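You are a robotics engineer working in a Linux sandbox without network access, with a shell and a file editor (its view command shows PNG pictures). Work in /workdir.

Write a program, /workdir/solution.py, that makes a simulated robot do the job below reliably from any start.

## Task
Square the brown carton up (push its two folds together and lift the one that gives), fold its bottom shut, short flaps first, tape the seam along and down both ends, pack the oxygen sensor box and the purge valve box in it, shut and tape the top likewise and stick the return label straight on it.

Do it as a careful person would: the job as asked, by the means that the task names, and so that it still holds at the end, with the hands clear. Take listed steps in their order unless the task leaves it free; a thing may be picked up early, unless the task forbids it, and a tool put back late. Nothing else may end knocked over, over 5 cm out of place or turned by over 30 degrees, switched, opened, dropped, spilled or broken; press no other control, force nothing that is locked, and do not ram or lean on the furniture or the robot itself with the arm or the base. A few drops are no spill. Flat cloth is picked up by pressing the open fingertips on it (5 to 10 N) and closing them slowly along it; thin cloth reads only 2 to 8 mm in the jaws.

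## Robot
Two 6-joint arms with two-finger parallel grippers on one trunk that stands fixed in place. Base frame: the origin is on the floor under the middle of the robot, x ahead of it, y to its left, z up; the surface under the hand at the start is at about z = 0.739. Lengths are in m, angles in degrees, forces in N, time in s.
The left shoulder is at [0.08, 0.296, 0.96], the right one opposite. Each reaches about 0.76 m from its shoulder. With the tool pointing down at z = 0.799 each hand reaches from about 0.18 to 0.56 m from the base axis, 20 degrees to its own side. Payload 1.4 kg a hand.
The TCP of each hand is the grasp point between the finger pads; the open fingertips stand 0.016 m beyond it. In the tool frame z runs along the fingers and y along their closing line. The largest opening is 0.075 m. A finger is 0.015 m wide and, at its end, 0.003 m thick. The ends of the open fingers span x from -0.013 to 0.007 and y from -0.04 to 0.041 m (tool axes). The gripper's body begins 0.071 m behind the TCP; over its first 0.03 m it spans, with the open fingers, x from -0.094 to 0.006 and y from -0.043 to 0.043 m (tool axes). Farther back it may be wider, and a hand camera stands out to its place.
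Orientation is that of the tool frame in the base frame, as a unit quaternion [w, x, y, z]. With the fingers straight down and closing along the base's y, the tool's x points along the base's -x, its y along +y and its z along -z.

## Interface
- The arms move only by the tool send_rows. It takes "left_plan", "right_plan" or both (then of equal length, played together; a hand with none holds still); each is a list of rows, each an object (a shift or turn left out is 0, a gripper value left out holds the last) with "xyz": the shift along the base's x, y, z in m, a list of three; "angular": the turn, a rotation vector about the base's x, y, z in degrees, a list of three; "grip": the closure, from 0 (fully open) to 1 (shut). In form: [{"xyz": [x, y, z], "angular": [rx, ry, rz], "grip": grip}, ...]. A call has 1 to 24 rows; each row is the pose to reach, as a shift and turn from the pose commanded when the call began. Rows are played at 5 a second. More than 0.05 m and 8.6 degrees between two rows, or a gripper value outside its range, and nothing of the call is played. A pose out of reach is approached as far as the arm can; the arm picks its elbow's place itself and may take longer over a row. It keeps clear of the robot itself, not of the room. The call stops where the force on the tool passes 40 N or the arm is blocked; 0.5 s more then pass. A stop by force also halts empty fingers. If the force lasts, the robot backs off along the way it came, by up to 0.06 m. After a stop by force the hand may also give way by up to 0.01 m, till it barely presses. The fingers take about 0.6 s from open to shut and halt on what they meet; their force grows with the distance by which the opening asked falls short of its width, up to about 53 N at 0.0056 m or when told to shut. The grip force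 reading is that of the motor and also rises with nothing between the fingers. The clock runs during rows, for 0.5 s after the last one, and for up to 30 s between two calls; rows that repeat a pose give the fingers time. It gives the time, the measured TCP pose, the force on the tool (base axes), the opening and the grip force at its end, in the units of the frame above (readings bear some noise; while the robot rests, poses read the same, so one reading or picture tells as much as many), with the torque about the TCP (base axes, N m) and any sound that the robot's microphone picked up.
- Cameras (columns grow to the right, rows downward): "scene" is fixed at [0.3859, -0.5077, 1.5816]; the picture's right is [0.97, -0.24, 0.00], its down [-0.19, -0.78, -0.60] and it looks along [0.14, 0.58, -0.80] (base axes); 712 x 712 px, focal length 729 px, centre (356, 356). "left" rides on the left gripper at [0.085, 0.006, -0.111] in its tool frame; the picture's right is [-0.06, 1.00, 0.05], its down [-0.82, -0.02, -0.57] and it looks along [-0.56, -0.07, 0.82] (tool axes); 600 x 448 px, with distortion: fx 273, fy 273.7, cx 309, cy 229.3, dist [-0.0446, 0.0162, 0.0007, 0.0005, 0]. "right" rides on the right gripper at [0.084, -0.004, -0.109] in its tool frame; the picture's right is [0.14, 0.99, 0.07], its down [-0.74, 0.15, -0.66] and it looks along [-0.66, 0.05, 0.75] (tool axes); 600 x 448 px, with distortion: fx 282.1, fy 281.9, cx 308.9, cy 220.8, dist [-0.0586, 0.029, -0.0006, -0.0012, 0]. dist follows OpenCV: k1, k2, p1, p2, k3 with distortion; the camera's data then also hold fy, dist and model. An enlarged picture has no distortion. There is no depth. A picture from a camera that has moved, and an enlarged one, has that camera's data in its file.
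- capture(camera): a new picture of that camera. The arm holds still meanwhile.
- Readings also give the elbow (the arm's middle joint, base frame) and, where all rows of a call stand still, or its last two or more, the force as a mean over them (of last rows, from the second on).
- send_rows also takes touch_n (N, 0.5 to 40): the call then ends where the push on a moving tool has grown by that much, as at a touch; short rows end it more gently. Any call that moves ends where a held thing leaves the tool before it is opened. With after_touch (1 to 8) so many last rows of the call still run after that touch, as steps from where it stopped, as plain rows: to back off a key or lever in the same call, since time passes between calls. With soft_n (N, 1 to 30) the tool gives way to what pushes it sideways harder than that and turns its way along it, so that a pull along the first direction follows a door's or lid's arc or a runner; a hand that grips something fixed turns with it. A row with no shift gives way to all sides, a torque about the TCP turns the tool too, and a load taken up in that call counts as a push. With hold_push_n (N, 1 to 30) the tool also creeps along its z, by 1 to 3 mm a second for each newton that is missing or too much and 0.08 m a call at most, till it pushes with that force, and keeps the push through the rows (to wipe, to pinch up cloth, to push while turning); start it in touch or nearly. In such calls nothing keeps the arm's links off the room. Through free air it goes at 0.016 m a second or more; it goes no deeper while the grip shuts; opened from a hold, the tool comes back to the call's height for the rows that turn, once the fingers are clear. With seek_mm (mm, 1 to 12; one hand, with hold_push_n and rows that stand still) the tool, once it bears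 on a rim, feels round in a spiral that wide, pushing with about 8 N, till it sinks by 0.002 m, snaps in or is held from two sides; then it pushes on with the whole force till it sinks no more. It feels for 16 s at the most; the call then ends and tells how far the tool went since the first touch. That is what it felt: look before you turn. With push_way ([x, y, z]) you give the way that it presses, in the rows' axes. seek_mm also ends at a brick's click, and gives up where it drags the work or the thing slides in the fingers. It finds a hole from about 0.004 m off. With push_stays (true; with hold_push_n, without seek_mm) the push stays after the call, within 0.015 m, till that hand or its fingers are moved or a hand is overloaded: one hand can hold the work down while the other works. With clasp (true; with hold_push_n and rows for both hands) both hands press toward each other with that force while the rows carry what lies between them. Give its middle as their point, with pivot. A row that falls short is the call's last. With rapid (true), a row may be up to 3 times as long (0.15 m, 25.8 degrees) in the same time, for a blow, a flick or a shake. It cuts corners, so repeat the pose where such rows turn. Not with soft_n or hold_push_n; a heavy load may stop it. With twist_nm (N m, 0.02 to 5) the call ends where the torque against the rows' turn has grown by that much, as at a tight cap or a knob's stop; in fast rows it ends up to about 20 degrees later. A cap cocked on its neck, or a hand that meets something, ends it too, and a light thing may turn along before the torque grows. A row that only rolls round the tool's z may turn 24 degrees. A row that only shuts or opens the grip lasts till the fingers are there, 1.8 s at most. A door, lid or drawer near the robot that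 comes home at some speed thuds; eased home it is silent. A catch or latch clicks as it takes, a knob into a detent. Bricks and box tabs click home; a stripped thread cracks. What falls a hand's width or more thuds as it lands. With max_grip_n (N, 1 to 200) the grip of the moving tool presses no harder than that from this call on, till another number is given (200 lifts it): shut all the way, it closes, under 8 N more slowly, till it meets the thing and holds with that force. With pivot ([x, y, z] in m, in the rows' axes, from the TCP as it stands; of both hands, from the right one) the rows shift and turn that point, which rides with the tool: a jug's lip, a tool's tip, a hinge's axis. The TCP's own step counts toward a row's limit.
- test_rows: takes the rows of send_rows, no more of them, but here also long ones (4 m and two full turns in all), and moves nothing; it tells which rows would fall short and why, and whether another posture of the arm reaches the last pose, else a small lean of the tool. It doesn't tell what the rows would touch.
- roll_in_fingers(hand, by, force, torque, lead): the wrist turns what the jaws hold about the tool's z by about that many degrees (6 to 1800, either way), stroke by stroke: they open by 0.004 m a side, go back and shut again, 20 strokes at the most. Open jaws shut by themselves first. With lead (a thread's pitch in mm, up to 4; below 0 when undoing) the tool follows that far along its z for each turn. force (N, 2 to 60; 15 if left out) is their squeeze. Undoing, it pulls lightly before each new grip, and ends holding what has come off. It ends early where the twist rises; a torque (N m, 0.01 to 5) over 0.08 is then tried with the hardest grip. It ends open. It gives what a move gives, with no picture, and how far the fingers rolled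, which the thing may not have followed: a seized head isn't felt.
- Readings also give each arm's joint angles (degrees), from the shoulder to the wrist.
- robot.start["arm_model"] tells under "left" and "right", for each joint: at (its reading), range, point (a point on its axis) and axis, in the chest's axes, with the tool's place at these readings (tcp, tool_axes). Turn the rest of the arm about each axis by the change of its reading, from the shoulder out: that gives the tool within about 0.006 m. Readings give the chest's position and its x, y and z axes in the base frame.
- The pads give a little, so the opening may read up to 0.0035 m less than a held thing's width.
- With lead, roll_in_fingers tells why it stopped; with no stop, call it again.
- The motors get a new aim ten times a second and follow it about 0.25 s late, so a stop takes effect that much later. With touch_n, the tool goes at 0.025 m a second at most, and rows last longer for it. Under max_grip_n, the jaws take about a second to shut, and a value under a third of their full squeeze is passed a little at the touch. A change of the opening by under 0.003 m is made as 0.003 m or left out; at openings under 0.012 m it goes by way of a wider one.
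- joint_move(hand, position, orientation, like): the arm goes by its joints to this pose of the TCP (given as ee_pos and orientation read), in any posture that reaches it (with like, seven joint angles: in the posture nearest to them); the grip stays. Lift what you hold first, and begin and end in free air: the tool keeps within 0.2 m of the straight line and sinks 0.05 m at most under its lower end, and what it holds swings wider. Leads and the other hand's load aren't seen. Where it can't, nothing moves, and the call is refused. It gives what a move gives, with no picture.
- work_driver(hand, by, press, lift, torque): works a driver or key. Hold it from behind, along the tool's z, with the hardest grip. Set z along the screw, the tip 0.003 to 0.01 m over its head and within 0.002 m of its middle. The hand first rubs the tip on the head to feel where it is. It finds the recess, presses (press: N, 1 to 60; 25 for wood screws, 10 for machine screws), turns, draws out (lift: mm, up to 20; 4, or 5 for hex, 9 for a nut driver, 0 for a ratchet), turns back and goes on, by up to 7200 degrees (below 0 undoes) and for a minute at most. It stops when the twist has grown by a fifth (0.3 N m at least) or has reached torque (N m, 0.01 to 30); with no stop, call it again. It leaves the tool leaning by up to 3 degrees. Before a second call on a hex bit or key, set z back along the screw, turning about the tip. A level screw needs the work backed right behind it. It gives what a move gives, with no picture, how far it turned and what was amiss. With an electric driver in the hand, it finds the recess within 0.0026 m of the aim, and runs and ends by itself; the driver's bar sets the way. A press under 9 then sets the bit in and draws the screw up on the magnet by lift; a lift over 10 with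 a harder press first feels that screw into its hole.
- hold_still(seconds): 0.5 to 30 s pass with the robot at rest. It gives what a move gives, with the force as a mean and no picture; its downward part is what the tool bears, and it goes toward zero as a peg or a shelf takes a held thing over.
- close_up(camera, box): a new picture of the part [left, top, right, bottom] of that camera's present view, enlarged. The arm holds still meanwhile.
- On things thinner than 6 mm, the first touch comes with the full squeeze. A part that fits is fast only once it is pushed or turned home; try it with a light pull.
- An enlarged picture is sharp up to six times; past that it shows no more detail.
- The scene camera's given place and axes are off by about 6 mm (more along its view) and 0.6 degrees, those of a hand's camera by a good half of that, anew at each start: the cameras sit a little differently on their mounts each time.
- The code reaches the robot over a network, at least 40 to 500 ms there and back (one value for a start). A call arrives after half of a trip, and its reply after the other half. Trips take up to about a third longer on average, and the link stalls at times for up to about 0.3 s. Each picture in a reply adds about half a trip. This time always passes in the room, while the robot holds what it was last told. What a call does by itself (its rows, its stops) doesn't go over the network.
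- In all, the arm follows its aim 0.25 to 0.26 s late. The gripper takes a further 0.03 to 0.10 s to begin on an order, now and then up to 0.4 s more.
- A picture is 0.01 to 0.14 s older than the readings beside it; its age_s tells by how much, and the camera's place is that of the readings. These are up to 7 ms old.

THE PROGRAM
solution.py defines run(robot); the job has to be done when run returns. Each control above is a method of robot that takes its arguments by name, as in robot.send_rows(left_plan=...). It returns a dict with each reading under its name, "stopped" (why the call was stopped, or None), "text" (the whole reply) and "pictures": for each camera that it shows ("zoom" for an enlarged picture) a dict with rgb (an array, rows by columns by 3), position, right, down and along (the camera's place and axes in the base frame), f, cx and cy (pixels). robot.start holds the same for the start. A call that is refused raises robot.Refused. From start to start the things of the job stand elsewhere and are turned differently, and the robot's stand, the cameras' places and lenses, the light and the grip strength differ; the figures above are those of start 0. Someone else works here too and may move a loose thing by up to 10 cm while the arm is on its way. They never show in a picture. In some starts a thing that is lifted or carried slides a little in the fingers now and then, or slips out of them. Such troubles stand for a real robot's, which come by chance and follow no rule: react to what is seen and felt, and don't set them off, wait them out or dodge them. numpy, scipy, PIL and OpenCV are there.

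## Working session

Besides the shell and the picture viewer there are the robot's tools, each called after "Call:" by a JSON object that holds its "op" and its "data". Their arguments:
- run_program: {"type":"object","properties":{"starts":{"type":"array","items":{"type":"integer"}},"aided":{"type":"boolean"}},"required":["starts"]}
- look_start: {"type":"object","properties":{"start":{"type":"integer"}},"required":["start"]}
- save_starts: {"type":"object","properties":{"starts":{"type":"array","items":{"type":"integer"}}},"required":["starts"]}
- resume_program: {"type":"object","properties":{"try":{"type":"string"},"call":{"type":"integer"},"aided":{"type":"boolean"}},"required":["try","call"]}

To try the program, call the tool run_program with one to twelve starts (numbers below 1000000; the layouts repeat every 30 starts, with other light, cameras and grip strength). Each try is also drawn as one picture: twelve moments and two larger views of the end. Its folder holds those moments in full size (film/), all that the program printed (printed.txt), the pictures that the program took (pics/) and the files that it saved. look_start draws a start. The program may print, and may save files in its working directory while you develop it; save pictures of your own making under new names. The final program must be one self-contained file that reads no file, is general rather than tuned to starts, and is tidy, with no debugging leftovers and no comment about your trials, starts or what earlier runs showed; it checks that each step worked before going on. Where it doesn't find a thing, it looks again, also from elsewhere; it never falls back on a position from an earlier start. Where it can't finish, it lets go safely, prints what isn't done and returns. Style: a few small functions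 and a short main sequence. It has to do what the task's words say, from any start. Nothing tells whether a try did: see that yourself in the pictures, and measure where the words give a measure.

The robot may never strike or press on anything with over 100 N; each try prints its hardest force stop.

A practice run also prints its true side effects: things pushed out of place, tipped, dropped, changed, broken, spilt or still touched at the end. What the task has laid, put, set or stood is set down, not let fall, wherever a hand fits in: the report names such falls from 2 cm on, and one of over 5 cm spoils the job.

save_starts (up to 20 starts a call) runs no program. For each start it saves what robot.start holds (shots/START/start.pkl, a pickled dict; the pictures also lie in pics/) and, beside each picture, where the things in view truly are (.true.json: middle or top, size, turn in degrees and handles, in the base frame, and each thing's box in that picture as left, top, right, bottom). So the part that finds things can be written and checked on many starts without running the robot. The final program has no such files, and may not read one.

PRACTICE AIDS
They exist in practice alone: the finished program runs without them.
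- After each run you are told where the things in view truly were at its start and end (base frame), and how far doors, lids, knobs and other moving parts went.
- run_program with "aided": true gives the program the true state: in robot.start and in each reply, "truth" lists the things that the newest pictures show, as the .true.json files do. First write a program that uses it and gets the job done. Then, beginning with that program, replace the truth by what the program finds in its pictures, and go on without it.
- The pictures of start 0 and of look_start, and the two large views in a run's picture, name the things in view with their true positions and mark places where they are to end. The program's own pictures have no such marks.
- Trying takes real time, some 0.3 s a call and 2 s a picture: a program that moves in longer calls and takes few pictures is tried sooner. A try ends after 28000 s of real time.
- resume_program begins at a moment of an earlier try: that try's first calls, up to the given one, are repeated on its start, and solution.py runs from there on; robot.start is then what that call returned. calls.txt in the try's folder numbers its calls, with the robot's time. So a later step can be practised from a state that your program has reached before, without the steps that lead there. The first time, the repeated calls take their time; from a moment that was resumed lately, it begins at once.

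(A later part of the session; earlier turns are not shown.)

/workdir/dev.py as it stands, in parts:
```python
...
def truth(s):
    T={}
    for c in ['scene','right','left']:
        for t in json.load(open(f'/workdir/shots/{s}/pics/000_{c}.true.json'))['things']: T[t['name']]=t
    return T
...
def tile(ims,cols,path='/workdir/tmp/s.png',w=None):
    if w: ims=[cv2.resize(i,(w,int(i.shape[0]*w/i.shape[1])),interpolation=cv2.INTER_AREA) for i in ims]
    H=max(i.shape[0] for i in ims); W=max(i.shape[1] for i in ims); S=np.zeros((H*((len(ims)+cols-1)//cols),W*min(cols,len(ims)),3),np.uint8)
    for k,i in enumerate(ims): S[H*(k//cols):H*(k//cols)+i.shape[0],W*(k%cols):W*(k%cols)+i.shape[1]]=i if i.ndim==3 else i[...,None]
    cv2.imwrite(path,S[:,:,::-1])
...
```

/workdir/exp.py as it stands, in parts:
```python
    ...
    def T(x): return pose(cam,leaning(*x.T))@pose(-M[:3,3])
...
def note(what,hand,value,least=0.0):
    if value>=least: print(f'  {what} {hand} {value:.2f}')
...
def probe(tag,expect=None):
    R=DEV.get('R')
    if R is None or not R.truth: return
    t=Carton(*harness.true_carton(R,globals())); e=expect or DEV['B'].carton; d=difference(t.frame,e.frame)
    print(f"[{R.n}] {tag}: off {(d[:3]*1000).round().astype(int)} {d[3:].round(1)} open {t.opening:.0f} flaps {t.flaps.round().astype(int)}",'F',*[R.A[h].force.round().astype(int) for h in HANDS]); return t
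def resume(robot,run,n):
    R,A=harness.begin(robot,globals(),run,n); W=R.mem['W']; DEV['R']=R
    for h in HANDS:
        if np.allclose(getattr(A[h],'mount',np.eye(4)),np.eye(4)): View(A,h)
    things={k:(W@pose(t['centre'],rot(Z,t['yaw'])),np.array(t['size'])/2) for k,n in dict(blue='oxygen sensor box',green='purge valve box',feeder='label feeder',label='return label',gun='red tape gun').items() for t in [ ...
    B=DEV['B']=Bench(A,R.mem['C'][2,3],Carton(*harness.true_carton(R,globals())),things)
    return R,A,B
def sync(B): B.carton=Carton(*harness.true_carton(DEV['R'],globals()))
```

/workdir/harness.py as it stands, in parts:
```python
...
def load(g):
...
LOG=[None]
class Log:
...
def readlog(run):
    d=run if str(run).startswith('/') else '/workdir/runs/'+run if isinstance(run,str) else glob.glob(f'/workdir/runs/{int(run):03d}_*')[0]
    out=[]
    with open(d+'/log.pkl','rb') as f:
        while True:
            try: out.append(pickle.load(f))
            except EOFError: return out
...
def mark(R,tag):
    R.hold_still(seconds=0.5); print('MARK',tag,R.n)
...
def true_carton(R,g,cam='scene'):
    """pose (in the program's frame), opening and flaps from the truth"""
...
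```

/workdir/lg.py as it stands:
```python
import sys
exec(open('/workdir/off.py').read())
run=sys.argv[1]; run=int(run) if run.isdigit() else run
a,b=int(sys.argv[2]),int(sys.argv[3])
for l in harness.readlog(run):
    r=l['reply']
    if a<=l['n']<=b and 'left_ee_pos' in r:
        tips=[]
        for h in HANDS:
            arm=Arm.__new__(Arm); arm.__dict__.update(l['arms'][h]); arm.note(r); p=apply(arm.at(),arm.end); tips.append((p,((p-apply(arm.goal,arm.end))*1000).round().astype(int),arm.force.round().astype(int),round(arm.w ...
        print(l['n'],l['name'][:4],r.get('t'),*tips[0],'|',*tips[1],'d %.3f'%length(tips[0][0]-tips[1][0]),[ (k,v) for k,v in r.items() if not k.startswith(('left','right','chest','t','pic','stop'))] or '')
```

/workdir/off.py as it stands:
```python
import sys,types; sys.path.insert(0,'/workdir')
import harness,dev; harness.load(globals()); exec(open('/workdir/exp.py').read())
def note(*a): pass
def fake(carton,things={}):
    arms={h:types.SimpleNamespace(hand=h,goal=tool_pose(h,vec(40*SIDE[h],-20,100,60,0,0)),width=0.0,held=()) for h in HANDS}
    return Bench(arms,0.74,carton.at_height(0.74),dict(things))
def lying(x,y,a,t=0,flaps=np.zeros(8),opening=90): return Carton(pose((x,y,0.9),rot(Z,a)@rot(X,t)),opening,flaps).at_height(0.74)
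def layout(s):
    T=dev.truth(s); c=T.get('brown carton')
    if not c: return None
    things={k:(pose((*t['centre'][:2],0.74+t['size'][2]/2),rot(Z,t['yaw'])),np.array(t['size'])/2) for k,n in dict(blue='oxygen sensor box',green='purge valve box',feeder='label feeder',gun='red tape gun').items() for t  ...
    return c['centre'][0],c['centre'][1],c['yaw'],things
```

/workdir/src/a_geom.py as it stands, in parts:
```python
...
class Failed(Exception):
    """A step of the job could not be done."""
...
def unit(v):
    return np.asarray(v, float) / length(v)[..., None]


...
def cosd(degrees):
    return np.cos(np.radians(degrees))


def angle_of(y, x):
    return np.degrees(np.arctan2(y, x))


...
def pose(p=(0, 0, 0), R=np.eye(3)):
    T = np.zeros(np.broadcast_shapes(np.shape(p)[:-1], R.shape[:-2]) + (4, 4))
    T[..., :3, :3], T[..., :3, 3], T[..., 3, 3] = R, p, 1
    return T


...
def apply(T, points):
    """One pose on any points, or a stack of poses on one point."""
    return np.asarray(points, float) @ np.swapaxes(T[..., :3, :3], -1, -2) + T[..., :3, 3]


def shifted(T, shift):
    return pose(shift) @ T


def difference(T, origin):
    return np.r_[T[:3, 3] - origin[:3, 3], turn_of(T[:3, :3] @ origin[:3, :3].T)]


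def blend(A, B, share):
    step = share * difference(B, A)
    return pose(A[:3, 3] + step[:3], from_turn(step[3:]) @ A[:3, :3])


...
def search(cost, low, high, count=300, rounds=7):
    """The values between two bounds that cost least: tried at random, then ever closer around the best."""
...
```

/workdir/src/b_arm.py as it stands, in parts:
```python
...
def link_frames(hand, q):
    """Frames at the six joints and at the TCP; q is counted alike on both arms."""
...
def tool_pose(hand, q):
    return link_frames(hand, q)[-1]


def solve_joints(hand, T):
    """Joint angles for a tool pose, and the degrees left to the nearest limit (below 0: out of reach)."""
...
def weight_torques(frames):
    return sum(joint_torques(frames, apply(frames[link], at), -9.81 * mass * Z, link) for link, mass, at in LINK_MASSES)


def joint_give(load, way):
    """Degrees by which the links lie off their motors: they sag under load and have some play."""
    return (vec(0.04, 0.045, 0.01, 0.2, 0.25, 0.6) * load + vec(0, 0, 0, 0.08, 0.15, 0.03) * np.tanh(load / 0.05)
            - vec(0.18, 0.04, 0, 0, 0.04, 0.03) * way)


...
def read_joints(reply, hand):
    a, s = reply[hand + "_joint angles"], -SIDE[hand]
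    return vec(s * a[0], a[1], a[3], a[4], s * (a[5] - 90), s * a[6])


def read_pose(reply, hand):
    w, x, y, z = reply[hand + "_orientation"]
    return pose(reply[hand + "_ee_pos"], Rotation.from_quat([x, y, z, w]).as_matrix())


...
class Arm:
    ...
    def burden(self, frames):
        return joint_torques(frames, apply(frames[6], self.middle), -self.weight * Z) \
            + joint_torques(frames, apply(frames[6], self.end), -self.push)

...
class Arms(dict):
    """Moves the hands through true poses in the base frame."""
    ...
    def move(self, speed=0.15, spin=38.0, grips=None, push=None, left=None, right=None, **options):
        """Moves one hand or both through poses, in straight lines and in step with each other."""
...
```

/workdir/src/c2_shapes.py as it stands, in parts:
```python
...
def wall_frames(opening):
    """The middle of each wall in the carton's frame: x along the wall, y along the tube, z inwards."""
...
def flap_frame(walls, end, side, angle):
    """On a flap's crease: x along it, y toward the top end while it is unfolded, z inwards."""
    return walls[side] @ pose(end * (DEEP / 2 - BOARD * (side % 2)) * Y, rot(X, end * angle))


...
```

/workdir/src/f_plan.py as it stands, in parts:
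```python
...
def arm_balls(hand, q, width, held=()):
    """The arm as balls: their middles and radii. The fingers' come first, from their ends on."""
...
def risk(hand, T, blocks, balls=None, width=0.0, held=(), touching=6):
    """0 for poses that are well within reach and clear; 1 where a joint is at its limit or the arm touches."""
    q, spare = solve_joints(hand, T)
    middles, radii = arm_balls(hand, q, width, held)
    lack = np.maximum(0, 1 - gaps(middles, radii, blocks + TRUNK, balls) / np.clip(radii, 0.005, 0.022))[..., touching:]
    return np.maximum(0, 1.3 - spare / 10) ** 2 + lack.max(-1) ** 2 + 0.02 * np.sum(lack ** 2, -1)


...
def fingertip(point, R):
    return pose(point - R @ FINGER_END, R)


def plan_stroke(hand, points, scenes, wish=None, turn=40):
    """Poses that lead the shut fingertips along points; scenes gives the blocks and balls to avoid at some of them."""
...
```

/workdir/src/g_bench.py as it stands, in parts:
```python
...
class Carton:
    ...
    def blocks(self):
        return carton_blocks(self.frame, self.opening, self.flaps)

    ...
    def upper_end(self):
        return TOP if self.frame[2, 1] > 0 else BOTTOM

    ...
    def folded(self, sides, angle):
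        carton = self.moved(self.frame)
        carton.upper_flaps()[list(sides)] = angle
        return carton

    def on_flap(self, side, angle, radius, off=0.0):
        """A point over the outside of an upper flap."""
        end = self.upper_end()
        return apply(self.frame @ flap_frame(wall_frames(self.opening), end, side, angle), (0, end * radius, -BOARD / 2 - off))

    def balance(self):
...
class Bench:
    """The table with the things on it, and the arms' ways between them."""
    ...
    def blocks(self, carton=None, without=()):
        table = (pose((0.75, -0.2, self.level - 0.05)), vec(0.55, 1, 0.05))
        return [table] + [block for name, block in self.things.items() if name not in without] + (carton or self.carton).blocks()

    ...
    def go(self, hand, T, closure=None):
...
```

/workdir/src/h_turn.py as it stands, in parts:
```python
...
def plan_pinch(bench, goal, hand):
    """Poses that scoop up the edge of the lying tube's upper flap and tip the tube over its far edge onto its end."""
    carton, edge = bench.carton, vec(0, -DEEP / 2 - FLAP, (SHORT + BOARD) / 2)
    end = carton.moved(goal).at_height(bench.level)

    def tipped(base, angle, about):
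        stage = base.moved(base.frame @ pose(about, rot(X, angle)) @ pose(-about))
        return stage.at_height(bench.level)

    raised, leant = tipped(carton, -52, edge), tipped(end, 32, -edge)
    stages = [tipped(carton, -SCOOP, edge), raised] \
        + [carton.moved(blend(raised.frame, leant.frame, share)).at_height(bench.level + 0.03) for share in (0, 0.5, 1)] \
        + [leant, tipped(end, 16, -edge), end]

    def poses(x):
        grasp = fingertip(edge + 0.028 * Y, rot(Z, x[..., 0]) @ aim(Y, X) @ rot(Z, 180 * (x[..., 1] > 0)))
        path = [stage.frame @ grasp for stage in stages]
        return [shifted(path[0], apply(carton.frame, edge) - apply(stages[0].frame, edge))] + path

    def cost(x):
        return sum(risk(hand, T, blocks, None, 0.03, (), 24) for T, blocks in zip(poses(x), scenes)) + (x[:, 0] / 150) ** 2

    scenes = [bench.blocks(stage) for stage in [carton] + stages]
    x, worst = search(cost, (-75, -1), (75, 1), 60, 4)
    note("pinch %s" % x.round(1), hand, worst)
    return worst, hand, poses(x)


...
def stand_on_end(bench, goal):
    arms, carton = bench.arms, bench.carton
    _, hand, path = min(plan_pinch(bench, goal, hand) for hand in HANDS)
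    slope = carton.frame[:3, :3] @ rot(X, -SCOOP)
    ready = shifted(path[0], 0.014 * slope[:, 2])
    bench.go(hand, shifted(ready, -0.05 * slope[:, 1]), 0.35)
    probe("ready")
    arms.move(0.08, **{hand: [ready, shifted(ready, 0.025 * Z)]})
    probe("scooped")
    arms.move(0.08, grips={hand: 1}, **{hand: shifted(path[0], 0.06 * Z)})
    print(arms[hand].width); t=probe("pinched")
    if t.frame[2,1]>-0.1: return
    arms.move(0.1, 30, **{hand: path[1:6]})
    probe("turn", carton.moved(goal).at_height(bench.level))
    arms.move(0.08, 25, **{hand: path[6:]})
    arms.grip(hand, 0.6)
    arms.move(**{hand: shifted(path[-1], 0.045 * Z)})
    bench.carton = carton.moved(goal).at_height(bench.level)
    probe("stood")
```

View /workdir/runs/046_start0/film.png

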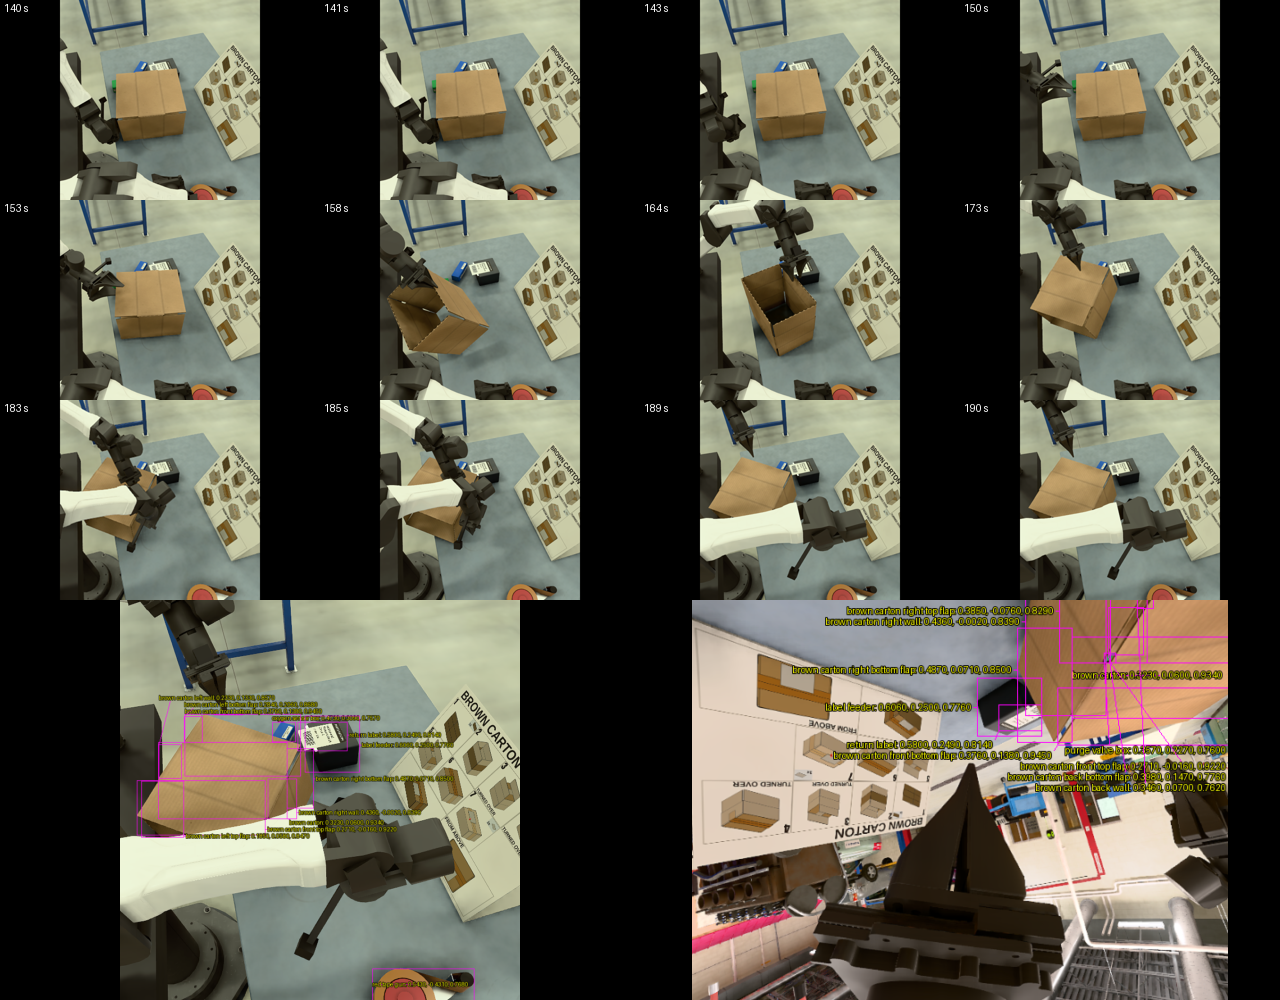

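```bash
cd /workdir && cat > tmp/t2.py <<'E'
exec(open('/workdir/off.py').read())
import glob
seen=set()
for d in sorted(glob.glob('/workdir/runs/0[2-4]*')):
  try: L=harness.readlog(d)
  except Exception: continue
  for l in L:
    r=l['reply']
    if l['name']!='send_rows' or not l.get('arms'): continue
    for h in HANDS:
        if h+'_plan' not in l['args']: continue
        told=l['arms'][h]['told']; q,sp=solve_joints(h,told); rd=read_joints(r,h); key=(h,tuple(q.round(1)))
        if key in seen: continue
        seen.add(key)
        if (q[2]<42 or sp<5) : print(d[-10:-7],l['n'],h,q.round(),(rd-q).round(1),round(float(sp),1),(difference(read_pose(r,h),told)[:3]*1000).round(),l['arms'][h]['push'].round(), 'OOR' if 'out of reach' in r['text'] else '')
E
python3 tmp/t2.py | tail -32
```

```text
042 141 left [-42.  63.  32.  86.   0.  54.] [-1.   0.1 -1.2 -2.2  3.5  0.4] 1.5 [ -2. -23.   0.] [ 1.  4. -1.] 
042 143 left [-42.  62.  34.  86.  -3.  54.] [-1.  -0.1 -0.5 -4.   5.5  0.3] 1.5 [ -2. -31.  -3.] [ 1.  4. -0.] 
042 145 left [-40.  59.  29.  79.  19.  56.] [-0.2  0.8 -0.4  0.1  0.1 -0.4] 1.3 [-2. -2. -6.] [0. 0. 0.] 
042 146 left [-38.  54.  33.  76.  27.  56.] [-0.3  1.4 -0.9  0.7 -0.7 -0.4] 2.7 [-1. -0. -8.] [0. 0. 0.] 
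042 147 left [-33.  47.  40.  75.  35.  59.] [-0.1  1.5 -1.3  0.8 -0.3 -0.3] 5.5 [ 1. -1. -7.] [0. 0. 0.] 
042 149 left [-22.  37.  44.  86.  37.  71.] [-0.2  1.3  0.1  0.  -0.4 -0.4] 1.5 [  1.  -1. -11.] [0. 0. 0.] 
042 149 right [-11.  19.  73.  86. -34. -90.] [ 0.   0.6  0.6 -0.3  0.3  0.3] 1.5 [-1. -1. -6.] [0. 0. 0.] 
043 81 left [ 6. 64. 68. 83. 74. 78.] [-0.3 -1.1  0.7 -0.9 -0.7 -0.5] 4.7 [-1. -1.  2.] [0. 0. 0.] 
043 89 right [ -7.  50.  68.  86. -73. -96.] [ 0.2 -0.2 -0.3  0.4 -0.4 -0.1] 1.5 [0. 2. 3.] [0. 0. 0.] 
043 108 left [22. 24. 29. 45. 37.  6.] [  0.2   7.3 -12.7   7.3   0.8  -0.2] 1.3 [ 7.  3. -8.] [0. 0. 0.] 
043 109 left [-9. 53. 63. 86. 47. 67.] [ 26.7 -25.4 -47.2 -37.5 -10.3 -44.9] 1.5 [128. 218. 492.] [0. 0. 0.] OOR
043 111 left [ 4. 46. 35. 86. 53. 44.] [ 0.1 -1.5  0.8 -1.2 -0.6 -0.6] 1.5 [1. 2. 8.] [ 0. -0.  0.] 
043 112 left [-11.  61.  76.  86.  56.  57.] [ 0.1 -1.7  0.5 -0.3  0.5 -0.4] 1.5 [ 3. -1.  8.] [ 0. -0.  0.] 
043 113 left [-13.  62.  80.  86.  55.  57.] [ 0.1 -1.2  0.1 -0.2  0.7 -0.2] 1.5 [ 4. -2.  6.] [ 0. -0.  0.] 
043 114 left [-12.  58.  80.  87.  56.  55.] [-0.1  0.7  0.1 -0.2  0.3  0.6] 1.5 [-2. -1. -4.] [-0. -0.  0.] 
043 115 left [-12.  54.  82.  86.  57.  51.] [-0.6  0.6 -0.1 -0.3 -0.3  0.6] 1.5 [-2. -1. -4.] [-0.  0.  2.] 
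043 116 left [-11.  52.  83.  87.  57.  49.] [-0.5  0.6 -0.1 -0.3 -0.4  0.3] 1.5 [-2. -2. -4.] [-1.  0.  2.] 
043 118 left [-11.  51.  83.  86.  57.  49.] [-0.5  0.4  0.1 -0.3 -0.4  0.5] 1.5 [-2. -1. -4.] [-2.  0.  2.] 
043 119 left [-11.  50.  83.  86.  57.  48.] [-0.6  0.7 -0.  -0.2 -0.4  0.7] 1.5 [-2. -1. -5.] [-2.  1.  2.] 
043 120 left [-11.  50.  83.  86.  57.  48.] [-0.6  0.9 -0.1 -0.2 -0.4  0.8] 1.5 [-2. -1. -6.] [-2.  1.  2.] 
043 122 left [-11.  50.  83.  87.  57.  49.] [-0.3  0.6  0.1 -0.2  0.1  0.2] 1.5 [-2. -2. -3.] [-3.  1.  1.] 
043 123 left [-12.  51.  83.  86.  56.  52.] [ 0.  -0.6  0.7 -0.3  0.8 -0.1] 1.5 [-1. -1.  2.] [-4.  1. -0.] 
043 125 left [-15.  66.  72.  86.  52.  72.] [-0.  -1.3  1.   0.1  1.  -0.5] 1.5 [-0. -2.  8.] [ -0.  -0. -14.] 
043 126 right [ 10.  66.  37.  81. -39.  20.] [ 0.5 -2.5  3.3 -2.5 -0.5  2.4] 4.2 [-1.  7.  7.] [0. 0. 0.] 
044 78 right [-24.  46.  70.  86. -49. -30.] [ 0.3  1.2 -0.2  0.1 -0.4 -0.2] 1.5 [ 0.  2. -6.] [0. 0. 0.] 
044 99 left [-28.  45.  41.  64.  27.  34.] [-0.3 -0.9  0.9 -1.  -0.6 -0.6] 6.0 [-0. -1.  4.] [0. 0. 0.] 
044 102 left [-28.  47.  29.  73.  27.  34.] [-0.3  0.5  0.3 -0.4 -0.3  0. ] 1.3 [ 1. -2. -5.] [0. 0. 0.] 
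045 80 left [-56. -12. 171. -55. -11.  74.] [-0.7  0.5 -0.5  0.7 -1.  -0.7] 4.5 [-1. -2. -2.] [0. 0. 0.] 
045 99 left [-28.  44.  42.  66.  26.  36.] [-0.4 -1.4 -0.4  0.9 -0.9 -0.3] 6.8 [-4.  1. 13.] [0. 0. 0.] 
045 102 left [-27.  46.  29.  76.  26.  36.] [-0.3  0.3  0.9 -0.9 -0.6 -0. ] 1.3 [ 2. -2. -6.] [0. 0. 0.] 
046 89 left [-28.  46.  39.  65.  26.  35.] [-0.5 -1.6  1.  -0.2 -1.  -0.4] 5.3 [-4. -0.  9.] [0. 0. 0.] 
046 91 left [-28.  47.  29.  74.  26.  34.] [-0.3  0.9 -0.3 -0.  -0.2 -0. ] 1.3 [ 0. -2. -7.] [0. 0. 0.] 
```

```bash
cd /workdir && python3 - <<'E'
s=open('src/h_turn.py').read()
s=s.replace("grasp = fingertip(edge + 0.028 * Y, rot","grasp = fingertip(edge + vec(x[..., 2], 0.028, 0), rot")
s=s.replace("apply(stages[0].frame, edge))] + path\n","apply(stages[0].frame, edge))] + path + [path[-1] @ pose(-0.05 / cosd(x[..., :1]) * Z)]\n")
s=s.replace("for stage in [carton] + stages]","for stage in [carton] + stages + [end]]").replace("search(cost, (-75, -1), (75, 1), 60, 4)","search(cost, (-65, -1, -0.03), (65, 1, 0.03), 80, 5)").replace("+ (x[:, 0] / 150) ** 2","+ (x[:, 0] / 150) ** 2 + (x[:, 2] / 0.06) ** 2")
s=s.replace("path[6:]})","path[6:-1]})").replace("shifted(path[-1], 0.045 * Z)","path[-1]")
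open('src/h_turn.py','w').write(s)
E
```

```text
(no output)
```

Call:
{"op": "resume_program", "data": {"try": "019_start0", "call": 74, "aided": true}}

```text
start 0: the program ran to its end; ended at 208 s after 51 calls; force stops 0; side effects: ship carton left bottom is still touched; picture: runs/047_start0/film.png
truly, at the start (base frame, m): brown carton middle [0.465, -0.003, 0.741], turned -92.0 degrees; oxygen sensor box middle [0.473, 0.309, 0.757], turned 55.0 degrees; brown carton inside top [0.42, -0.001, 0.827], turned -92.0 degrees; purge valve box middle [0.351, 0.18, 0.76], turned -25.0 degrees; return label middle [0.58, 0.249, 0.814], turned -88.0 degrees; brown carton front bottom flap middle [0.371, 0.001, 0.741], turned to 0.0 degrees (shut 90.0, open 0.0); brown carton left bottom flap middle [0.376, 0.036, 0.748], turned to 0.0 degrees (shut 90.0, open 0.0); brown carton back bottom flap middle [0.364, -0.168, 0.751], turned to 0.0 degrees (shut 90.0, open 0.0); brown carton right bottom flap middle [0.366, -0.204, 0.744], turned to -0.0 degrees (shut 90.0, open 0.0); brown carton left wall middle [0.466, 0.033, 0.748], turned to 2.0 degrees (shut 90.0, open 0.0); brown carton back wall middle [0.458, -0.172, 0.751], turned to 178.0 degrees (shut 90.0, open 0.0); brown carton right wall middle [0.456, -0.208, 0.744], turned to 2.0 degrees (shut 90.0, open 0.0); brown carton left top flap middle [0.556, 0.029, 0.748], turned to 0.0 degrees (shut 90.0, open 0.0); brown carton front top flap middle [0.558, -0.006, 0.741], turned to 0.0 degrees (shut 90.0, open 0.0); brown carton back top flap middle [0.551, -0.176, 0.751], turned to 0.0 degrees (shut 90.0, open 0.0); label feeder middle [0.606, 0.25, 0.776], turned -88.0 degrees
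truly, at the end (base frame, m): brown carton middle [0.351, -0.03, 0.875], turned -67.0 degrees; oxygen sensor box middle [0.473, 0.309, 0.757], turned 55.0 degrees; brown carton inside top [0.431, 0.004, 0.92], turned -67.0 degrees; purge valve box middle [0.357, 0.227, 0.76], turned -2.0 degrees; return label middle [0.58, 0.249, 0.814], turned -88.0 degrees; brown carton front bottom flap middle [0.352, -0.03, 0.969], turned to 1.5 degrees (shut 90.0, open 0.0); brown carton left bottom flap middle [0.398, 0.081, 0.9], turned to 120.4 degrees (shut 90.0, open 0.0); brown carton front top flap middle [0.351, -0.03, 0.782], turned to -0.5 degrees (shut 90.0, open 0.0); brown carton left top flap middle [0.384, 0.114, 0.786], turned to 2.9 degrees (shut 90.0, open 0.0); brown carton right bottom flap middle [0.463, -0.069, 0.925], turned to 86.0 degrees (shut 90.0, open 0.0); brown carton back wall middle [0.511, 0.038, 0.875], turned to 90.4 degrees (shut 90.0, open 0.0); brown carton back bottom flap middle [0.49, 0.029, 0.963], turned to 31.6 degrees (shut 90.0, open 0.0); brown carton right wall middle [0.48, -0.108, 0.875], turned to 89.6 degrees (shut 90.0, open 0.0); brown carton back top flap middle [0.51, 0.037, 0.782], turned to 1.1 degrees (shut 90.0, open 0.0); brown carton right top flap middle [0.479, -0.108, 0.786], turned to 0.0 degrees (shut 90.0, open 0.0); label feeder middle [0.606, 0.25, 0.776], turned -88.0 degrees
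truly, parts that move: brown carton front bottom flap turns from 90 (shut) to 0 (open) degrees: 0 at the start, -2.1 to 10 on the way, 1.5 at the end; brown carton left bottom flap turns from 90 (shut) to 0 (open) degrees: 0 at the start, 0 to 163.1 on the way, 120.4 at the end; brown carton back bottom flap turns from 90 (shut) to 0 (open) degrees: 0 at the start, -5.6 to 46.7 on the way, 31.6 at the end; brown carton right bottom flap turns from 90 (shut) to 0 (open) degrees: -0 at the start, -1.3 to 159.8 on the way, 86 at the end; brown carton left wall turns from 90 (shut) to 0 (open) degrees: 2 at the start, 2 to 88.7 on the way, 88.7 at the end; brown carton back wall turns from 90 (shut) to 0 (open) degrees: 178 at the start, 88.2 to 178 on the way, 90.4 at the end; brown carton right wall turns from 90 (shut) to 0 (open) degrees: 2 at the start, 2 to 91.8 on the way, 89.6 at the end; brown carton left top flap turns from 90 (shut) to 0 (open) degrees: 0 at the start, 0 to 3.1 on the way, 2.9 at the end
  pinch [-38.2   0.1  -0. ] left 0.74
  pinch [51.4 -0.6  0. ] right 36.30
[81] ready: off [ 7 12  0] [ 0.2 -0.  -3.7] open 90 flaps [ 1 -1  0  1  1  0  0 10] F [ 3 -2 -2] [ 0  0 -2]
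[83] scooped: off [ 4 13  3] [ 0.4  1.7 -4.8] open 89 flaps [ 1 -1 -1  1  1  0  0 10] F [-1  0 -4] [ 0  0 -1]
0.0027
[85] pinched: off [-8 14 25] [ 0.5 11.7 -4.7] open 89 flaps [ 1 -1 -6  1  2  0  0 10] F [ 0  0 -3] [ 0  0 -2]
[87] turn: off [-81  -8  38] [  7.9 -31.9  -1.8] open 88 flaps [ 1 -1 -2  1  1  0  0  3] F [-1  3 -4] [ 1  0 -1]
[91] stood: off [-8  8 -1] [ 0.  -0.   1.9] open 86 flaps [ 1 -1  1  1  1  0  1  3] F [-2  0 -3] [ 1  0 -1]
MARK standing 93
[101] bent: off [ 1 -1  0] [-0.   0.  -0.2] open 88 flaps [ -2 160  -2 163   1   0   2   3] F [-1 -1  2] [-3  1  2]
[104] short: off [ 1 -1  0] [ 0.  -0.  -0.2] open 88 flaps [-2 85 -2 88  1  0  2  3] F [ 2 -1  1] [ 4 -2  1]
MARK short 106
  long right 0.00
  long left 0.00
[113] long: off [18  8  0] [-0.   0.1  3.7] open 89 flaps [10 85 15 88  0  0  2  3] F [11  2  2] [-8 -5  0]
[117] long: off [32 15  0] [ 0.1 -0.2  3.4] open 90 flaps [ 2 87 47 87 -8  0  2  3] F [9 2 2] [-9 -4 11]
[120] long: off [35 16  0] [0.  0.1 3.7] open 90 flaps [ 2 86 32 92  0  0  2  3] F [ 1 -1  2] [0 1 0]
[123] held: off [14 34  0] [0.  0.  2.7] open 90 flaps [  2  86  32 120   0   0   1   3] F [0 0 3] [1 1 1]
MARK long 125
```

```bash
cd /workdir && python3 lg.py 47 107 122 | cut -c1-150; cat > tmp/crop.py <<'E'
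import sys,glob,cv2; sys.path.insert(0,'/workdir'); import dev
# crop.py cols x0 y0 x1 y1 scale files
c,x0,y0,x1,y1=map(int,sys.argv[1:6]); s=float(sys.argv[6])
dev.tile([cv2.resize(cv2.imread(f)[y0:y1,x0:x1,::-1],None,fx=s,fy=s,interpolation=cv2.INTER_CUBIC) for f in sys.argv[7:]],c)
E
python3 tmp/crop.py 3 100 130 460 490 1.3 $(ls runs/047_start0/pics/*scene.png | tail -5 | head -3)
```

```text
107 send 188.0 [0.501 0.007 1.035] [ 2 -1  3] [1 0 0] 0.034 | [ 0.488 -0.203  1.013] [ 2 -2 -1] [-2  2 -2] 0.0 d 0.212 
108 send 193.0 [0.501 0.007 1.035] [ 2 -1  3] [-2  2 -1] 0.034 | [ 0.309 -0.058  0.979] [0 2 0] [0 3 2] 0.0 d 0.210 
109 send 194.5 [0.498 0.009 0.989] [-1  0  0] [1 0 0] 0.034 | [ 0.309 -0.058  0.979] [0 2 0] [1 2 1] 0.0 d 0.201 
110 send 195.6 [0.483 0.002 0.992] [0 0 0] [ 5 -2  0] 0.034 | [ 0.325 -0.054  0.982] [-1  0 -2] [-2 -2  0] 0.0 d 0.168 
111 send 196.7 [0.477 0.004 0.99 ] [11  9 -1] [ 7 -1  0] 0.035 | [ 0.343 -0.05   0.974] [-3 -5 -9] [-4 -4 -1] 0.0 d 0.145 
112 send 197.8 [0.478 0.005 0.988] [28 16  3] [11  2  2] 0.035 | [ 0.355 -0.05   0.951] [ -9 -11 -22] [-8 -5  0] 0.0 d 0.139 
114 send 199.1 [0.471 0.002 0.982] [31 17  4] [5 3 1] 0.035 | [ 0.358 -0.052  0.921] [-16 -17 -34] [-8 -4  5] 0.0 d 0.140 
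115 send 200.2 [0.467 0.001 0.975] [31 18  1] [10  2  2] 0.035 | [ 0.365 -0.048  0.919] [-11 -14 -20] [-10  -4   8] 0.0 d 0.126 
116 send 201.0 [ 0.463 -0.     0.97 ] [31 18  0] [9 2 2] 0.035 | [ 0.366 -0.047  0.919] [ -8 -13  -9] [-9 -4 11] 0.0 d 0.119 
118 send 202.5 [ 0.415 -0.017  0.94 ] [-5  7 -9] [ 2 -1  0] 0.034 | [ 0.364 -0.047  0.903] [-10 -12 -25] [0 0 2] 0.0 d 0.070 
119 send 203.6 [ 0.401 -0.012  0.901] [-13  13 -24] [ 1 -1  2] 0.034 | [ 0.356 -0.051  0.886] [-17 -16 -42] [0 1 0] 0.0 d 0.061 
121 send 204.9 [0.376 0.015 0.857] [-38  41 -69] [ 2 -1  2] 0.034 | [ 0.356 -0.051  0.886] [-17 -16 -42] [ 0  2 -2] 0.0 d 0.075 
122 send 206.2 [0.376 0.015 0.857] [-38  41 -69] [0 0 3] 0.034 | [ 0.329 -0.061  0.96 ] [0 0 1] [1 1 1] 0.0 d 0.137 
```

View /workdir/tmp/s.png

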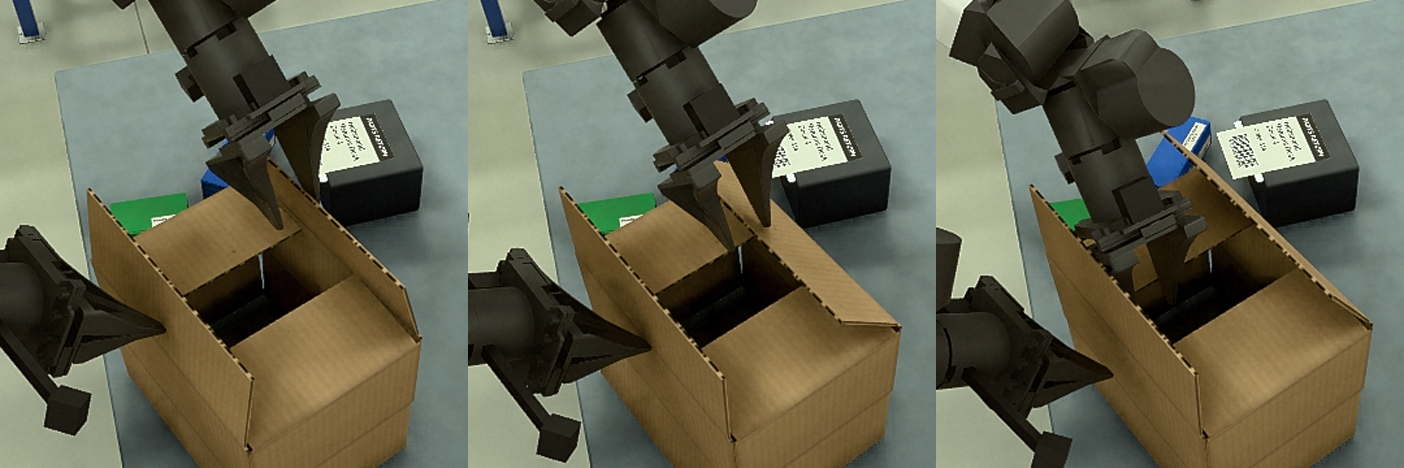

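```bash
cd /workdir && cat > src/i_flaps.py <<'E'


# --------------------------------------------------------- folding the flaps

PUSH_RADIUS, PUSH_OFF = 0.064, 0.005


def side_toward(carton, way):
    return max(range(4), key=lambda side: unit(carton.on_flap(side, 0, 0) - carton.frame[:3, 3]) @ way)


def plan_fold(bench, hand, side, angles):
    """Poses that push a flap through these angles, with the hand kept on its own half of the carton."""
    carton, middle = bench.carton, bench.carton.frame[:3, 3]
    outward = unit((carton.on_flap(side, 0, 0) - middle) * (1, 1, 0))

    def crowding(T, _):
        middles, radii = arm_balls(hand, solve_joints(hand, T)[0], 0.0)
        return np.maximum(0, 1 - np.min(((middles - middle) @ outward - radii)[..., :44], -1) / 0.012) ** 2

    scenes = {k: (bench.blocks(carton.folded((side, side - 2), max(angles[k], 0))),) for k in range(0, len(angles), 2)}
    path, cost = plan_stroke(hand, [carton.on_flap(side, a, PUSH_RADIUS, PUSH_OFF) for a in angles], scenes, crowding)
    note("fold", hand, cost, 0.6)
    return path


def bend_flaps(bench, sides, angles, paths, torque):
    """Bends two opposite flaps together, pushing as hard as their creases turn out to need."""
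    arms, carton = bench.arms, bench.carton

    def place(hand, angle):
        step = min(np.interp(angle, angles, range(len(angles))), len(angles) - 1.001)
        return blend(paths[hand][int(step)], paths[hand][int(step) + 1], step % 1)

    def push(side, angle):
        return torque / PUSH_RADIUS * unit(carton.on_flap(side, angle, 0) - carton.on_flap(side, angle, 0, 1))

    reached = 0.0
    arms.move(0.06, **{hand: place(hand, 0) for hand in HANDS})
    for _ in range(25):
        angle = min(angles[-1], reached + (10 if reached < 10 else 18))
        arms.move(0.05, push={hand: push(side, angle) for hand, side in sides.items()}, **{hand: place(hand, angle) for hand in HANDS})
        polar = np.array([carton.flap_polar(side, apply(arms[hand].at(), FINGER_END), PUSH_OFF) for hand, side in sides.items()])
        reached = polar[:, 0].mean()
        note("bend %.0f %s %s" % (angle, polar[:, 0].round(), polar[:, 1].round(3)), "torque", torque)
        torque = max(0.1, torque + 0.012 * (angle - reached))
        if reached > angles[-1] - 3:
            return torque
        if torque > 0.95 or polar[:, 1].max() > FLAP + 0.01:
            break
    raise Failed("the flaps did not fold")


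def fold_short_flaps(bench):
    arms, carton, angles = bench.arms, bench.carton, np.linspace(-18, 162, 11)
    sides = {hand: side_toward(carton, SIDE[hand] * Y) for hand in HANDS}
    paths = {hand: plan_fold(bench, hand, side, angles) for hand, side in sides.items()}
    for hand, path in paths.items():
        bench.go(hand, path[0], 1)
    bend_flaps(bench, sides, angles, paths, 0.28)
    probe("bent")
    arms.move(0.1, **{hand: path[9:2:-1] + [shifted(path[3], 0.04 * Z - 0.1 * SIDE[hand] * carton.frame[:3, 0])]
                      for hand, path in paths.items()})
    bench.carton = carton.folded((LEFT, RIGHT), 90)
    probe("short")


def fold_long_flaps(bench):
    """Folds them and leaves the left hand on them, a finger on either side of the seam."""
    arms, carton, face, angles = bench.arms, bench.carton, bench.carton.face(), np.linspace(-18, 90, 7)
    sides = {hand: side_toward(carton, SIDE[hand] * face[:3, 1]) for hand in HANDS}
    across = face[:3, :3] @ aim(X - Z, -X)
    paths = dict(left=[fingertip(carton.on_flap(sides["left"], a, PUSH_RADIUS, PUSH_OFF), rot(face[:3, 0], a / 5 - 26) @ across)
                       for a in angles], right=plan_fold(bench, "right", sides["right"], angles))
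    note("long", "left", max(risk("left", T, []) for T in paths["left"]))
    for hand, path in paths.items():
        bench.go(hand, path[0], 1)
    force = bend_flaps(bench, sides, angles, paths, 0.45) / PUSH_RADIUS
    bench.carton = carton.folded(range(4), 90)
    probe("long")
    hold = fingertip(face[:3, 3] + PUSH_OFF * Z, across)
    arms.move(0.03, push=dict(left=-force * Z), grips=dict(left=0.42), left=fingertip(face[:3, 3] + 0.008 * Z, paths["left"][-1][:3, :3]))
    arms.move(0.02, 15, push=dict(left=-2 * force * Z), left=hold, right=paths["right"][-1])
    arms.move(right=paths["right"][-1] @ pose(-0.06 * Z))
    probe("held")
E
python3 - <<'E'
s=open('src/g_bench.py').read()
s=s.replace('''    def on_flap(self, side, angle, radius, off=0.0):
        """A point over the outside of an upper flap."""
        end = self.upper_end()
        return apply(self.frame @ flap_frame(wall_frames(self.opening), end, side, angle), (0, end * radius, -BOARD / 2 - off))
''','''    def hinge(self, side, angle):
        return self.frame @ flap_frame(wall_frames(self.opening), self.upper_end(), side, angle)

    def on_flap(self, side, angle, radius, off=0.0):
        """A point over the outside of an upper flap."""
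        return apply(self.hinge(side, angle), (0, self.upper_end() * radius, -BOARD / 2 - off))

    def flap_polar(self, side, point, off=0.0):
        """The angle and radius that `on_flap` would give the point for."""
        _, up, inward = apply(inv(self.hinge(side, 0)), point)
        radius = np.hypot(up, inward)
        return angle_of(inward, self.upper_end() * up) + angle_of(BOARD / 2 + off, radius), radius
''')
open('src/g_bench.py','w').write(s)
E
cat > solution.py <<'E'
import sys; sys.path.insert(0,'/workdir')
import harness,dev; harness.load(globals()); exec(open('/workdir/exp.py').read())
def run(robot):
    R,A,B=resume(robot,'047_start0',93)
    fold_short_flaps(B); sync(B); mark(R,'short')
    if B.carton.flaps[1]<80: return
    fold_long_flaps(B); sync(B); mark(R,'long')
E
```

```text
(no output)
```

Call:
{"op": "resume_program", "data": {"try": "047_start0", "call": 93, "aided": true}}

```text
start 0: the program ran to its end; ended at 213 s after 31 calls; force stops 0; side effects: ship carton front bottom is still touched; picture: runs/048_start0/film.png
truly, at the start (base frame, m): brown carton middle [0.465, -0.003, 0.741], turned -92.0 degrees; oxygen sensor box middle [0.473, 0.309, 0.757], turned 55.0 degrees; brown carton inside top [0.42, -0.001, 0.827], turned -92.0 degrees; purge valve box middle [0.351, 0.18, 0.76], turned -25.0 degrees; return label middle [0.58, 0.249, 0.814], turned -88.0 degrees; brown carton front bottom flap middle [0.371, 0.001, 0.741], turned to 0.0 degrees (shut 90.0, open 0.0); brown carton left bottom flap middle [0.376, 0.036, 0.748], turned to 0.0 degrees (shut 90.0, open 0.0); brown carton back bottom flap middle [0.364, -0.168, 0.751], turned to 0.0 degrees (shut 90.0, open 0.0); brown carton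 right bottom flap middle [0.366, -0.204, 0.744], turned to -0.0 degrees (shut 90.0, open 0.0); brown carton left wall middle [0.466, 0.033, 0.748], turned to 2.0 degrees (shut 90.0, open 0.0); brown carton back wall middle [0.458, -0.172, 0.751], turned to 178.0 degrees (shut 90.0, open 0.0); brown carton right wall middle [0.456, -0.208, 0.744], turned to 2.0 degrees (shut 90.0, open 0.0); brown carton left top flap middle [0.556, 0.029, 0.748], turned to 0.0 degrees (shut 90.0, open 0.0); brown carton front top flap middle [0.558, -0.006, 0.741], turned to 0.0 degrees (shut 90.0, open 0.0); brown carton back top flap middle [0.551, -0.176, 0.751], turned to 0.0 degrees (shut 90.0, open 0.0); label feeder middle [0.606, 0.25, 0.776], turned -88.0 degrees
truly, at the end (base frame, m): brown carton middle [0.391, -0.033, 0.875], turned -52.0 degrees; brown carton inside top [0.456, 0.018, 0.927], turned -52.0 degrees; purge valve box middle [0.357, 0.227, 0.76], turned -2.0 degrees; return label middle [0.58, 0.249, 0.814], turned -88.0 degrees; brown carton front bottom flap middle [0.384, -0.039, 0.968], turned to -2.3 degrees (shut 90.0, open 0.0); brown carton left bottom flap middle [0.408, 0.077, 0.932], turned to 85.8 degrees (shut 90.0, open 0.0); brown carton right bottom flap middle [0.507, -0.046, 0.931], turned to 86.9 degrees (shut 90.0, open 0.0); brown carton back bottom flap middle [0.525, 0.065, 0.983], turned to -1.1 degrees (shut 90.0, open 0.0); brown carton back wall middle [0.531, 0.069, 0.89], turned to 91.8 degrees (shut 90.0, open 0.0); brown carton right wall middle [0.536, -0.078, 0.882], turned to 88.2 degrees (shut 90.0, open 0.0); brown carton front top flap middle [0.398, -0.028, 0.782], turned to 0.5 degrees (shut 90.0, open 0.0); brown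 carton left top flap middle [0.393, 0.117, 0.793], turned to 2.9 degrees (shut 90.0, open 0.0); brown carton right top flap middle [0.542, -0.073, 0.793], turned to 0.0 degrees (shut 90.0, open 0.0); brown carton back top flap middle [0.536, 0.074, 0.796], turned to 1.2 degrees (shut 90.0, open 0.0); label feeder middle [0.606, 0.25, 0.776], turned -88.0 degrees; leaflet middle [0.837, -0.071, 0.872], turned -88.0 degrees
truly, parts that move: brown carton front bottom flap turns from 90 (shut) to 0 (open) degrees: 0 at the start, -4.5 to 1.2 on the way, -2.3 at the end; brown carton left bottom flap turns from 90 (shut) to 0 (open) degrees: 0 at the start, 0 to 158.9 on the way, 85.8 at the end; brown carton back bottom flap turns from 90 (shut) to 0 (open) degrees: 0 at the start, -5.6 to 3.4 on the way, -1.1 at the end; brown carton right bottom flap turns from 90 (shut) to 0 (open) degrees: -0 at the start, -1.3 to 160.5 on the way, 86.9 at the end; brown carton left wall turns from 90 (shut) to 0 (open) degrees: 2 at the start, 2 to 87.8 on the way, 87.7 at the end; brown carton back wall turns from 90 (shut) to 0 (open) degrees: 178 at the start, 88.2 to 178 on the way, 91.8 at the end; brown carton right wall turns from 90 (shut) to 0 (open) degrees: 2 at the start, 2 to 91.8 on the way, 88.2 at the end; brown carton left top flap turns from 90 (shut) to 0 (open) degrees: 0 at the start, 0 to 3 on the way, 2.9 at the end
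  fold left 1.55
  bend 10 [12. 16.] [0.065 0.066] torque 0.28
  bend 32 [30. 29.] [0.059 0.061] torque 0.24
  bend 48 [47. 44.] [0.059 0.062] torque 0.26
  bend 64 [63. 60.] [0.058 0.062] torque 0.29
  bend 79 [79. 79.] [0.059 0.062] torque 0.31
  bend 97 [104. 102.] [0.06  0.062] torque 0.31
  bend 121 [124. 123.] [0.063 0.063] torque 0.24
  bend 141 [143. 141.] [0.062 0.064] torque 0.22
  bend 160 [161. 160.] [0.063 0.063] torque 0.21
[107] bent: off [0 2 0] [-0.   0.1  0.1] open 88 flaps [ -2 160  -2 159   1   0   1   3] F [-2 -1  0] [-1  3  1]
[109] short: off [0 2 0] [-0.   0.1  0.1] open 88 flaps [-2 87 -2 86  1  0  1  3] F [ 2 -1  0] [-5  3 -3]
MARK short 111
  long left 4.65
  way left 1.25
  bend 10 [43. 18.] [0.073 0.081] torque 0.45
  bend 49 [66. 54.] [0.067 0.055] torque 0.20
  bend 78 [87. 87.] [0.065 0.055] torque 0.10
[118] long: off [61 -3  0] [  0.1   0.  -17.2] open 88 flaps [ 0 87 -1 86  1  0  1  3] F [ 2 -1  0] [ 0 -1  1]
[122] held: off [44 47  7] [ 2.6 -4.2 17. ] open 88 flaps [-2 87 -1 86  0  0  1  3] F [ 3 -2  1] [2 2 2]
MARK long 124
```

```bash
cd /workdir && python3 - <<'E'
s=open('src/i_flaps.py').read()
s=s.replace('def plan_fold(bench, hand, side, angles):','def plan_fold(bench, hand, side, angles, ending=None):')
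s=s.replace('''    def crowding(T, _):
        middles, radii = arm_balls(hand, solve_joints(hand, T)[0], 0.0)
        return np.maximum(0, 1 - np.min(((middles - middle) @ outward - radii)[..., :44], -1) / 0.012) ** 2
''','''    def crowding(T, k):
        middles, radii = arm_balls(hand, solve_joints(hand, T)[0], 0.0)
        return np.maximum(0, 1 - np.min(((middles - middle) @ outward - radii)[..., :44], -1) / 0.012) ** 2 \\
            + (ending(T) if ending and k == len(angles) - 1 else 0)
''')
a=s.index('    across = face[:3'); b=s.index('    for hand, path in paths.items():\n        bench.go(hand, path[0], 1)\n    force')
s=s[:a]+'''    left = plan_fold(bench, "left", sides["left"], angles, lambda T: np.sum((T[:, :3, 1] @ face[:3, :3] * (2, 0, 3)) ** 2, 1))
    hold = fingertip(face[:3, 3] + PUSH_OFF * Z, aim(left[-1][:3, 2] - face[:3, 1] * (left[-1][:3, 2] @ face[:3, 1]), -face[:3, 0]))
    holding = arm_balls("left", solve_joints("left", hold)[0], 0.03)
    paths = dict(left=left, right=plan_fold(bench, "right", sides["right"], angles, lambda T: risk("right", T, [], holding)))
'''+s[b:]
a=s.index('    hold = fingertip(face[:3, 3] + PUSH_OFF * Z, across)')
s=s[:a]+'''    tilted = fingertip(face[:3, 3] + 0.007 * Z, rot(face[:3, 0], -8) @ hold[:3, :3])
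    arms.move(0.03, push=dict(left=-force * Z), left=shifted(tilted, 0.016 * face[:3, 1]))
    arms.move(0.08, push=dict(left=-force * Z), grips=dict(left=0.6), left=tilted)
    arms.move(0.02, 15, push=dict(left=-1.7 * force * Z), left=hold, right=paths["right"][-1])
    arms.move(right=paths["right"][-1] @ pose(-0.06 * Z))
    probe("held")
'''
open('src/i_flaps.py','w').write(s)
E
cat >> off.py <<'E'
class FakeRobot:
    """plays rows without physics"""
    def __init__(s,start): s.start=start; s.r=dict(start); s.n=0; s.T={h:read_pose(start,h) for h in HANDS}; harness.LOG[0]=s
    def send_rows(s,**k):
        s.n+=1
        for h in HANDS:
            if h+'_plan' in k:
                a=s.A[h]; T=inv(a.stand)@a.goal; q=solve_joints(h,T)[0]; f=link_frames(h,q); T=tool_pose(h,q-a.zero-joint_give(weight_torques(f)+a.burden(f),a.way))
                s.r[h+'_ee_pos']=T[:3,3]; s.r[h+'_orientation']=np.roll(Rotation.from_matrix(T[:3,:3]).as_quat(),1)
                if 'grip' in k[h+'_plan'][-1]: s.r[h+'_grip_width']=0.075*(1-k[h+'_plan'][-1]['grip'])
        return dict(s.r,stopped=None,text='')
def dry(run,n):
    L=[l for l in harness.readlog(run) if l['n']<=n]; st=[l['reply'] for l in L if 'left_ee_pos' in l['reply']][-1]
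    R=FakeRobot(st); A=R.A=Arms(R)
    for h in A: A[h].__dict__.update(L[-1]['arms'][h]); A[h].note(st)
    R.mem=L[-1]['mem']; R.truth={}
    for l in L: harness.Log.note(R,l['reply'])
    W=R.mem['W']; things={k:(W@pose(t['centre'],rot(Z,t['yaw'])),np.array(t['size'])/2) for k,n in dict(blue='oxygen sensor box',green='purge valve box',feeder='label feeder',label='return label',gun='red tape gun').items() for t in [R.truth.get(n)] if t}
    return R,A,Bench(A,R.mem['C'][2,3],Carton(*harness.true_carton(R,globals(),None)),things)
def note(what,hand,value,least=0.0):
    if not what.startswith('bend'): print(f'  {what} {hand} {value:.2f}')
E
cat > tmp/t.py <<'E'
exec(open('/workdir/off.py').read())
R,A,B=dry(48,111); fold_long_flaps(B); print([solve_joints(h,A[h].goal)[0].round() for h in HANDS],A['left'].goal)
E
python3 tmp/t.py
```

```text
  fold left 1.03
  fold right 0.00
  way left 0.00
  way right 0.00
[array([-36.,  18., 101.,  22.,  22.,  24.]), array([ 40., -19., 146.,  -3.,  10.,  83.])] [[-0.269  0.927  0.262  0.408]
 [ 0.661  0.375 -0.649 -0.01 ]
 [-0.7   -0.001 -0.714  0.94 ]
 [ 0.     0.     0.     1.   ]]
```

```bash
cd /workdir && cat > solution.py <<'E'
import sys; sys.path.insert(0,'/workdir')
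import harness,dev; harness.load(globals()); exec(open('/workdir/exp.py').read())
def run(robot):
    R,A,B=resume(robot,'048_start0',111)
    fold_long_flaps(B); sync(B); mark(R,'long')
E
```

```text
(no output)
```

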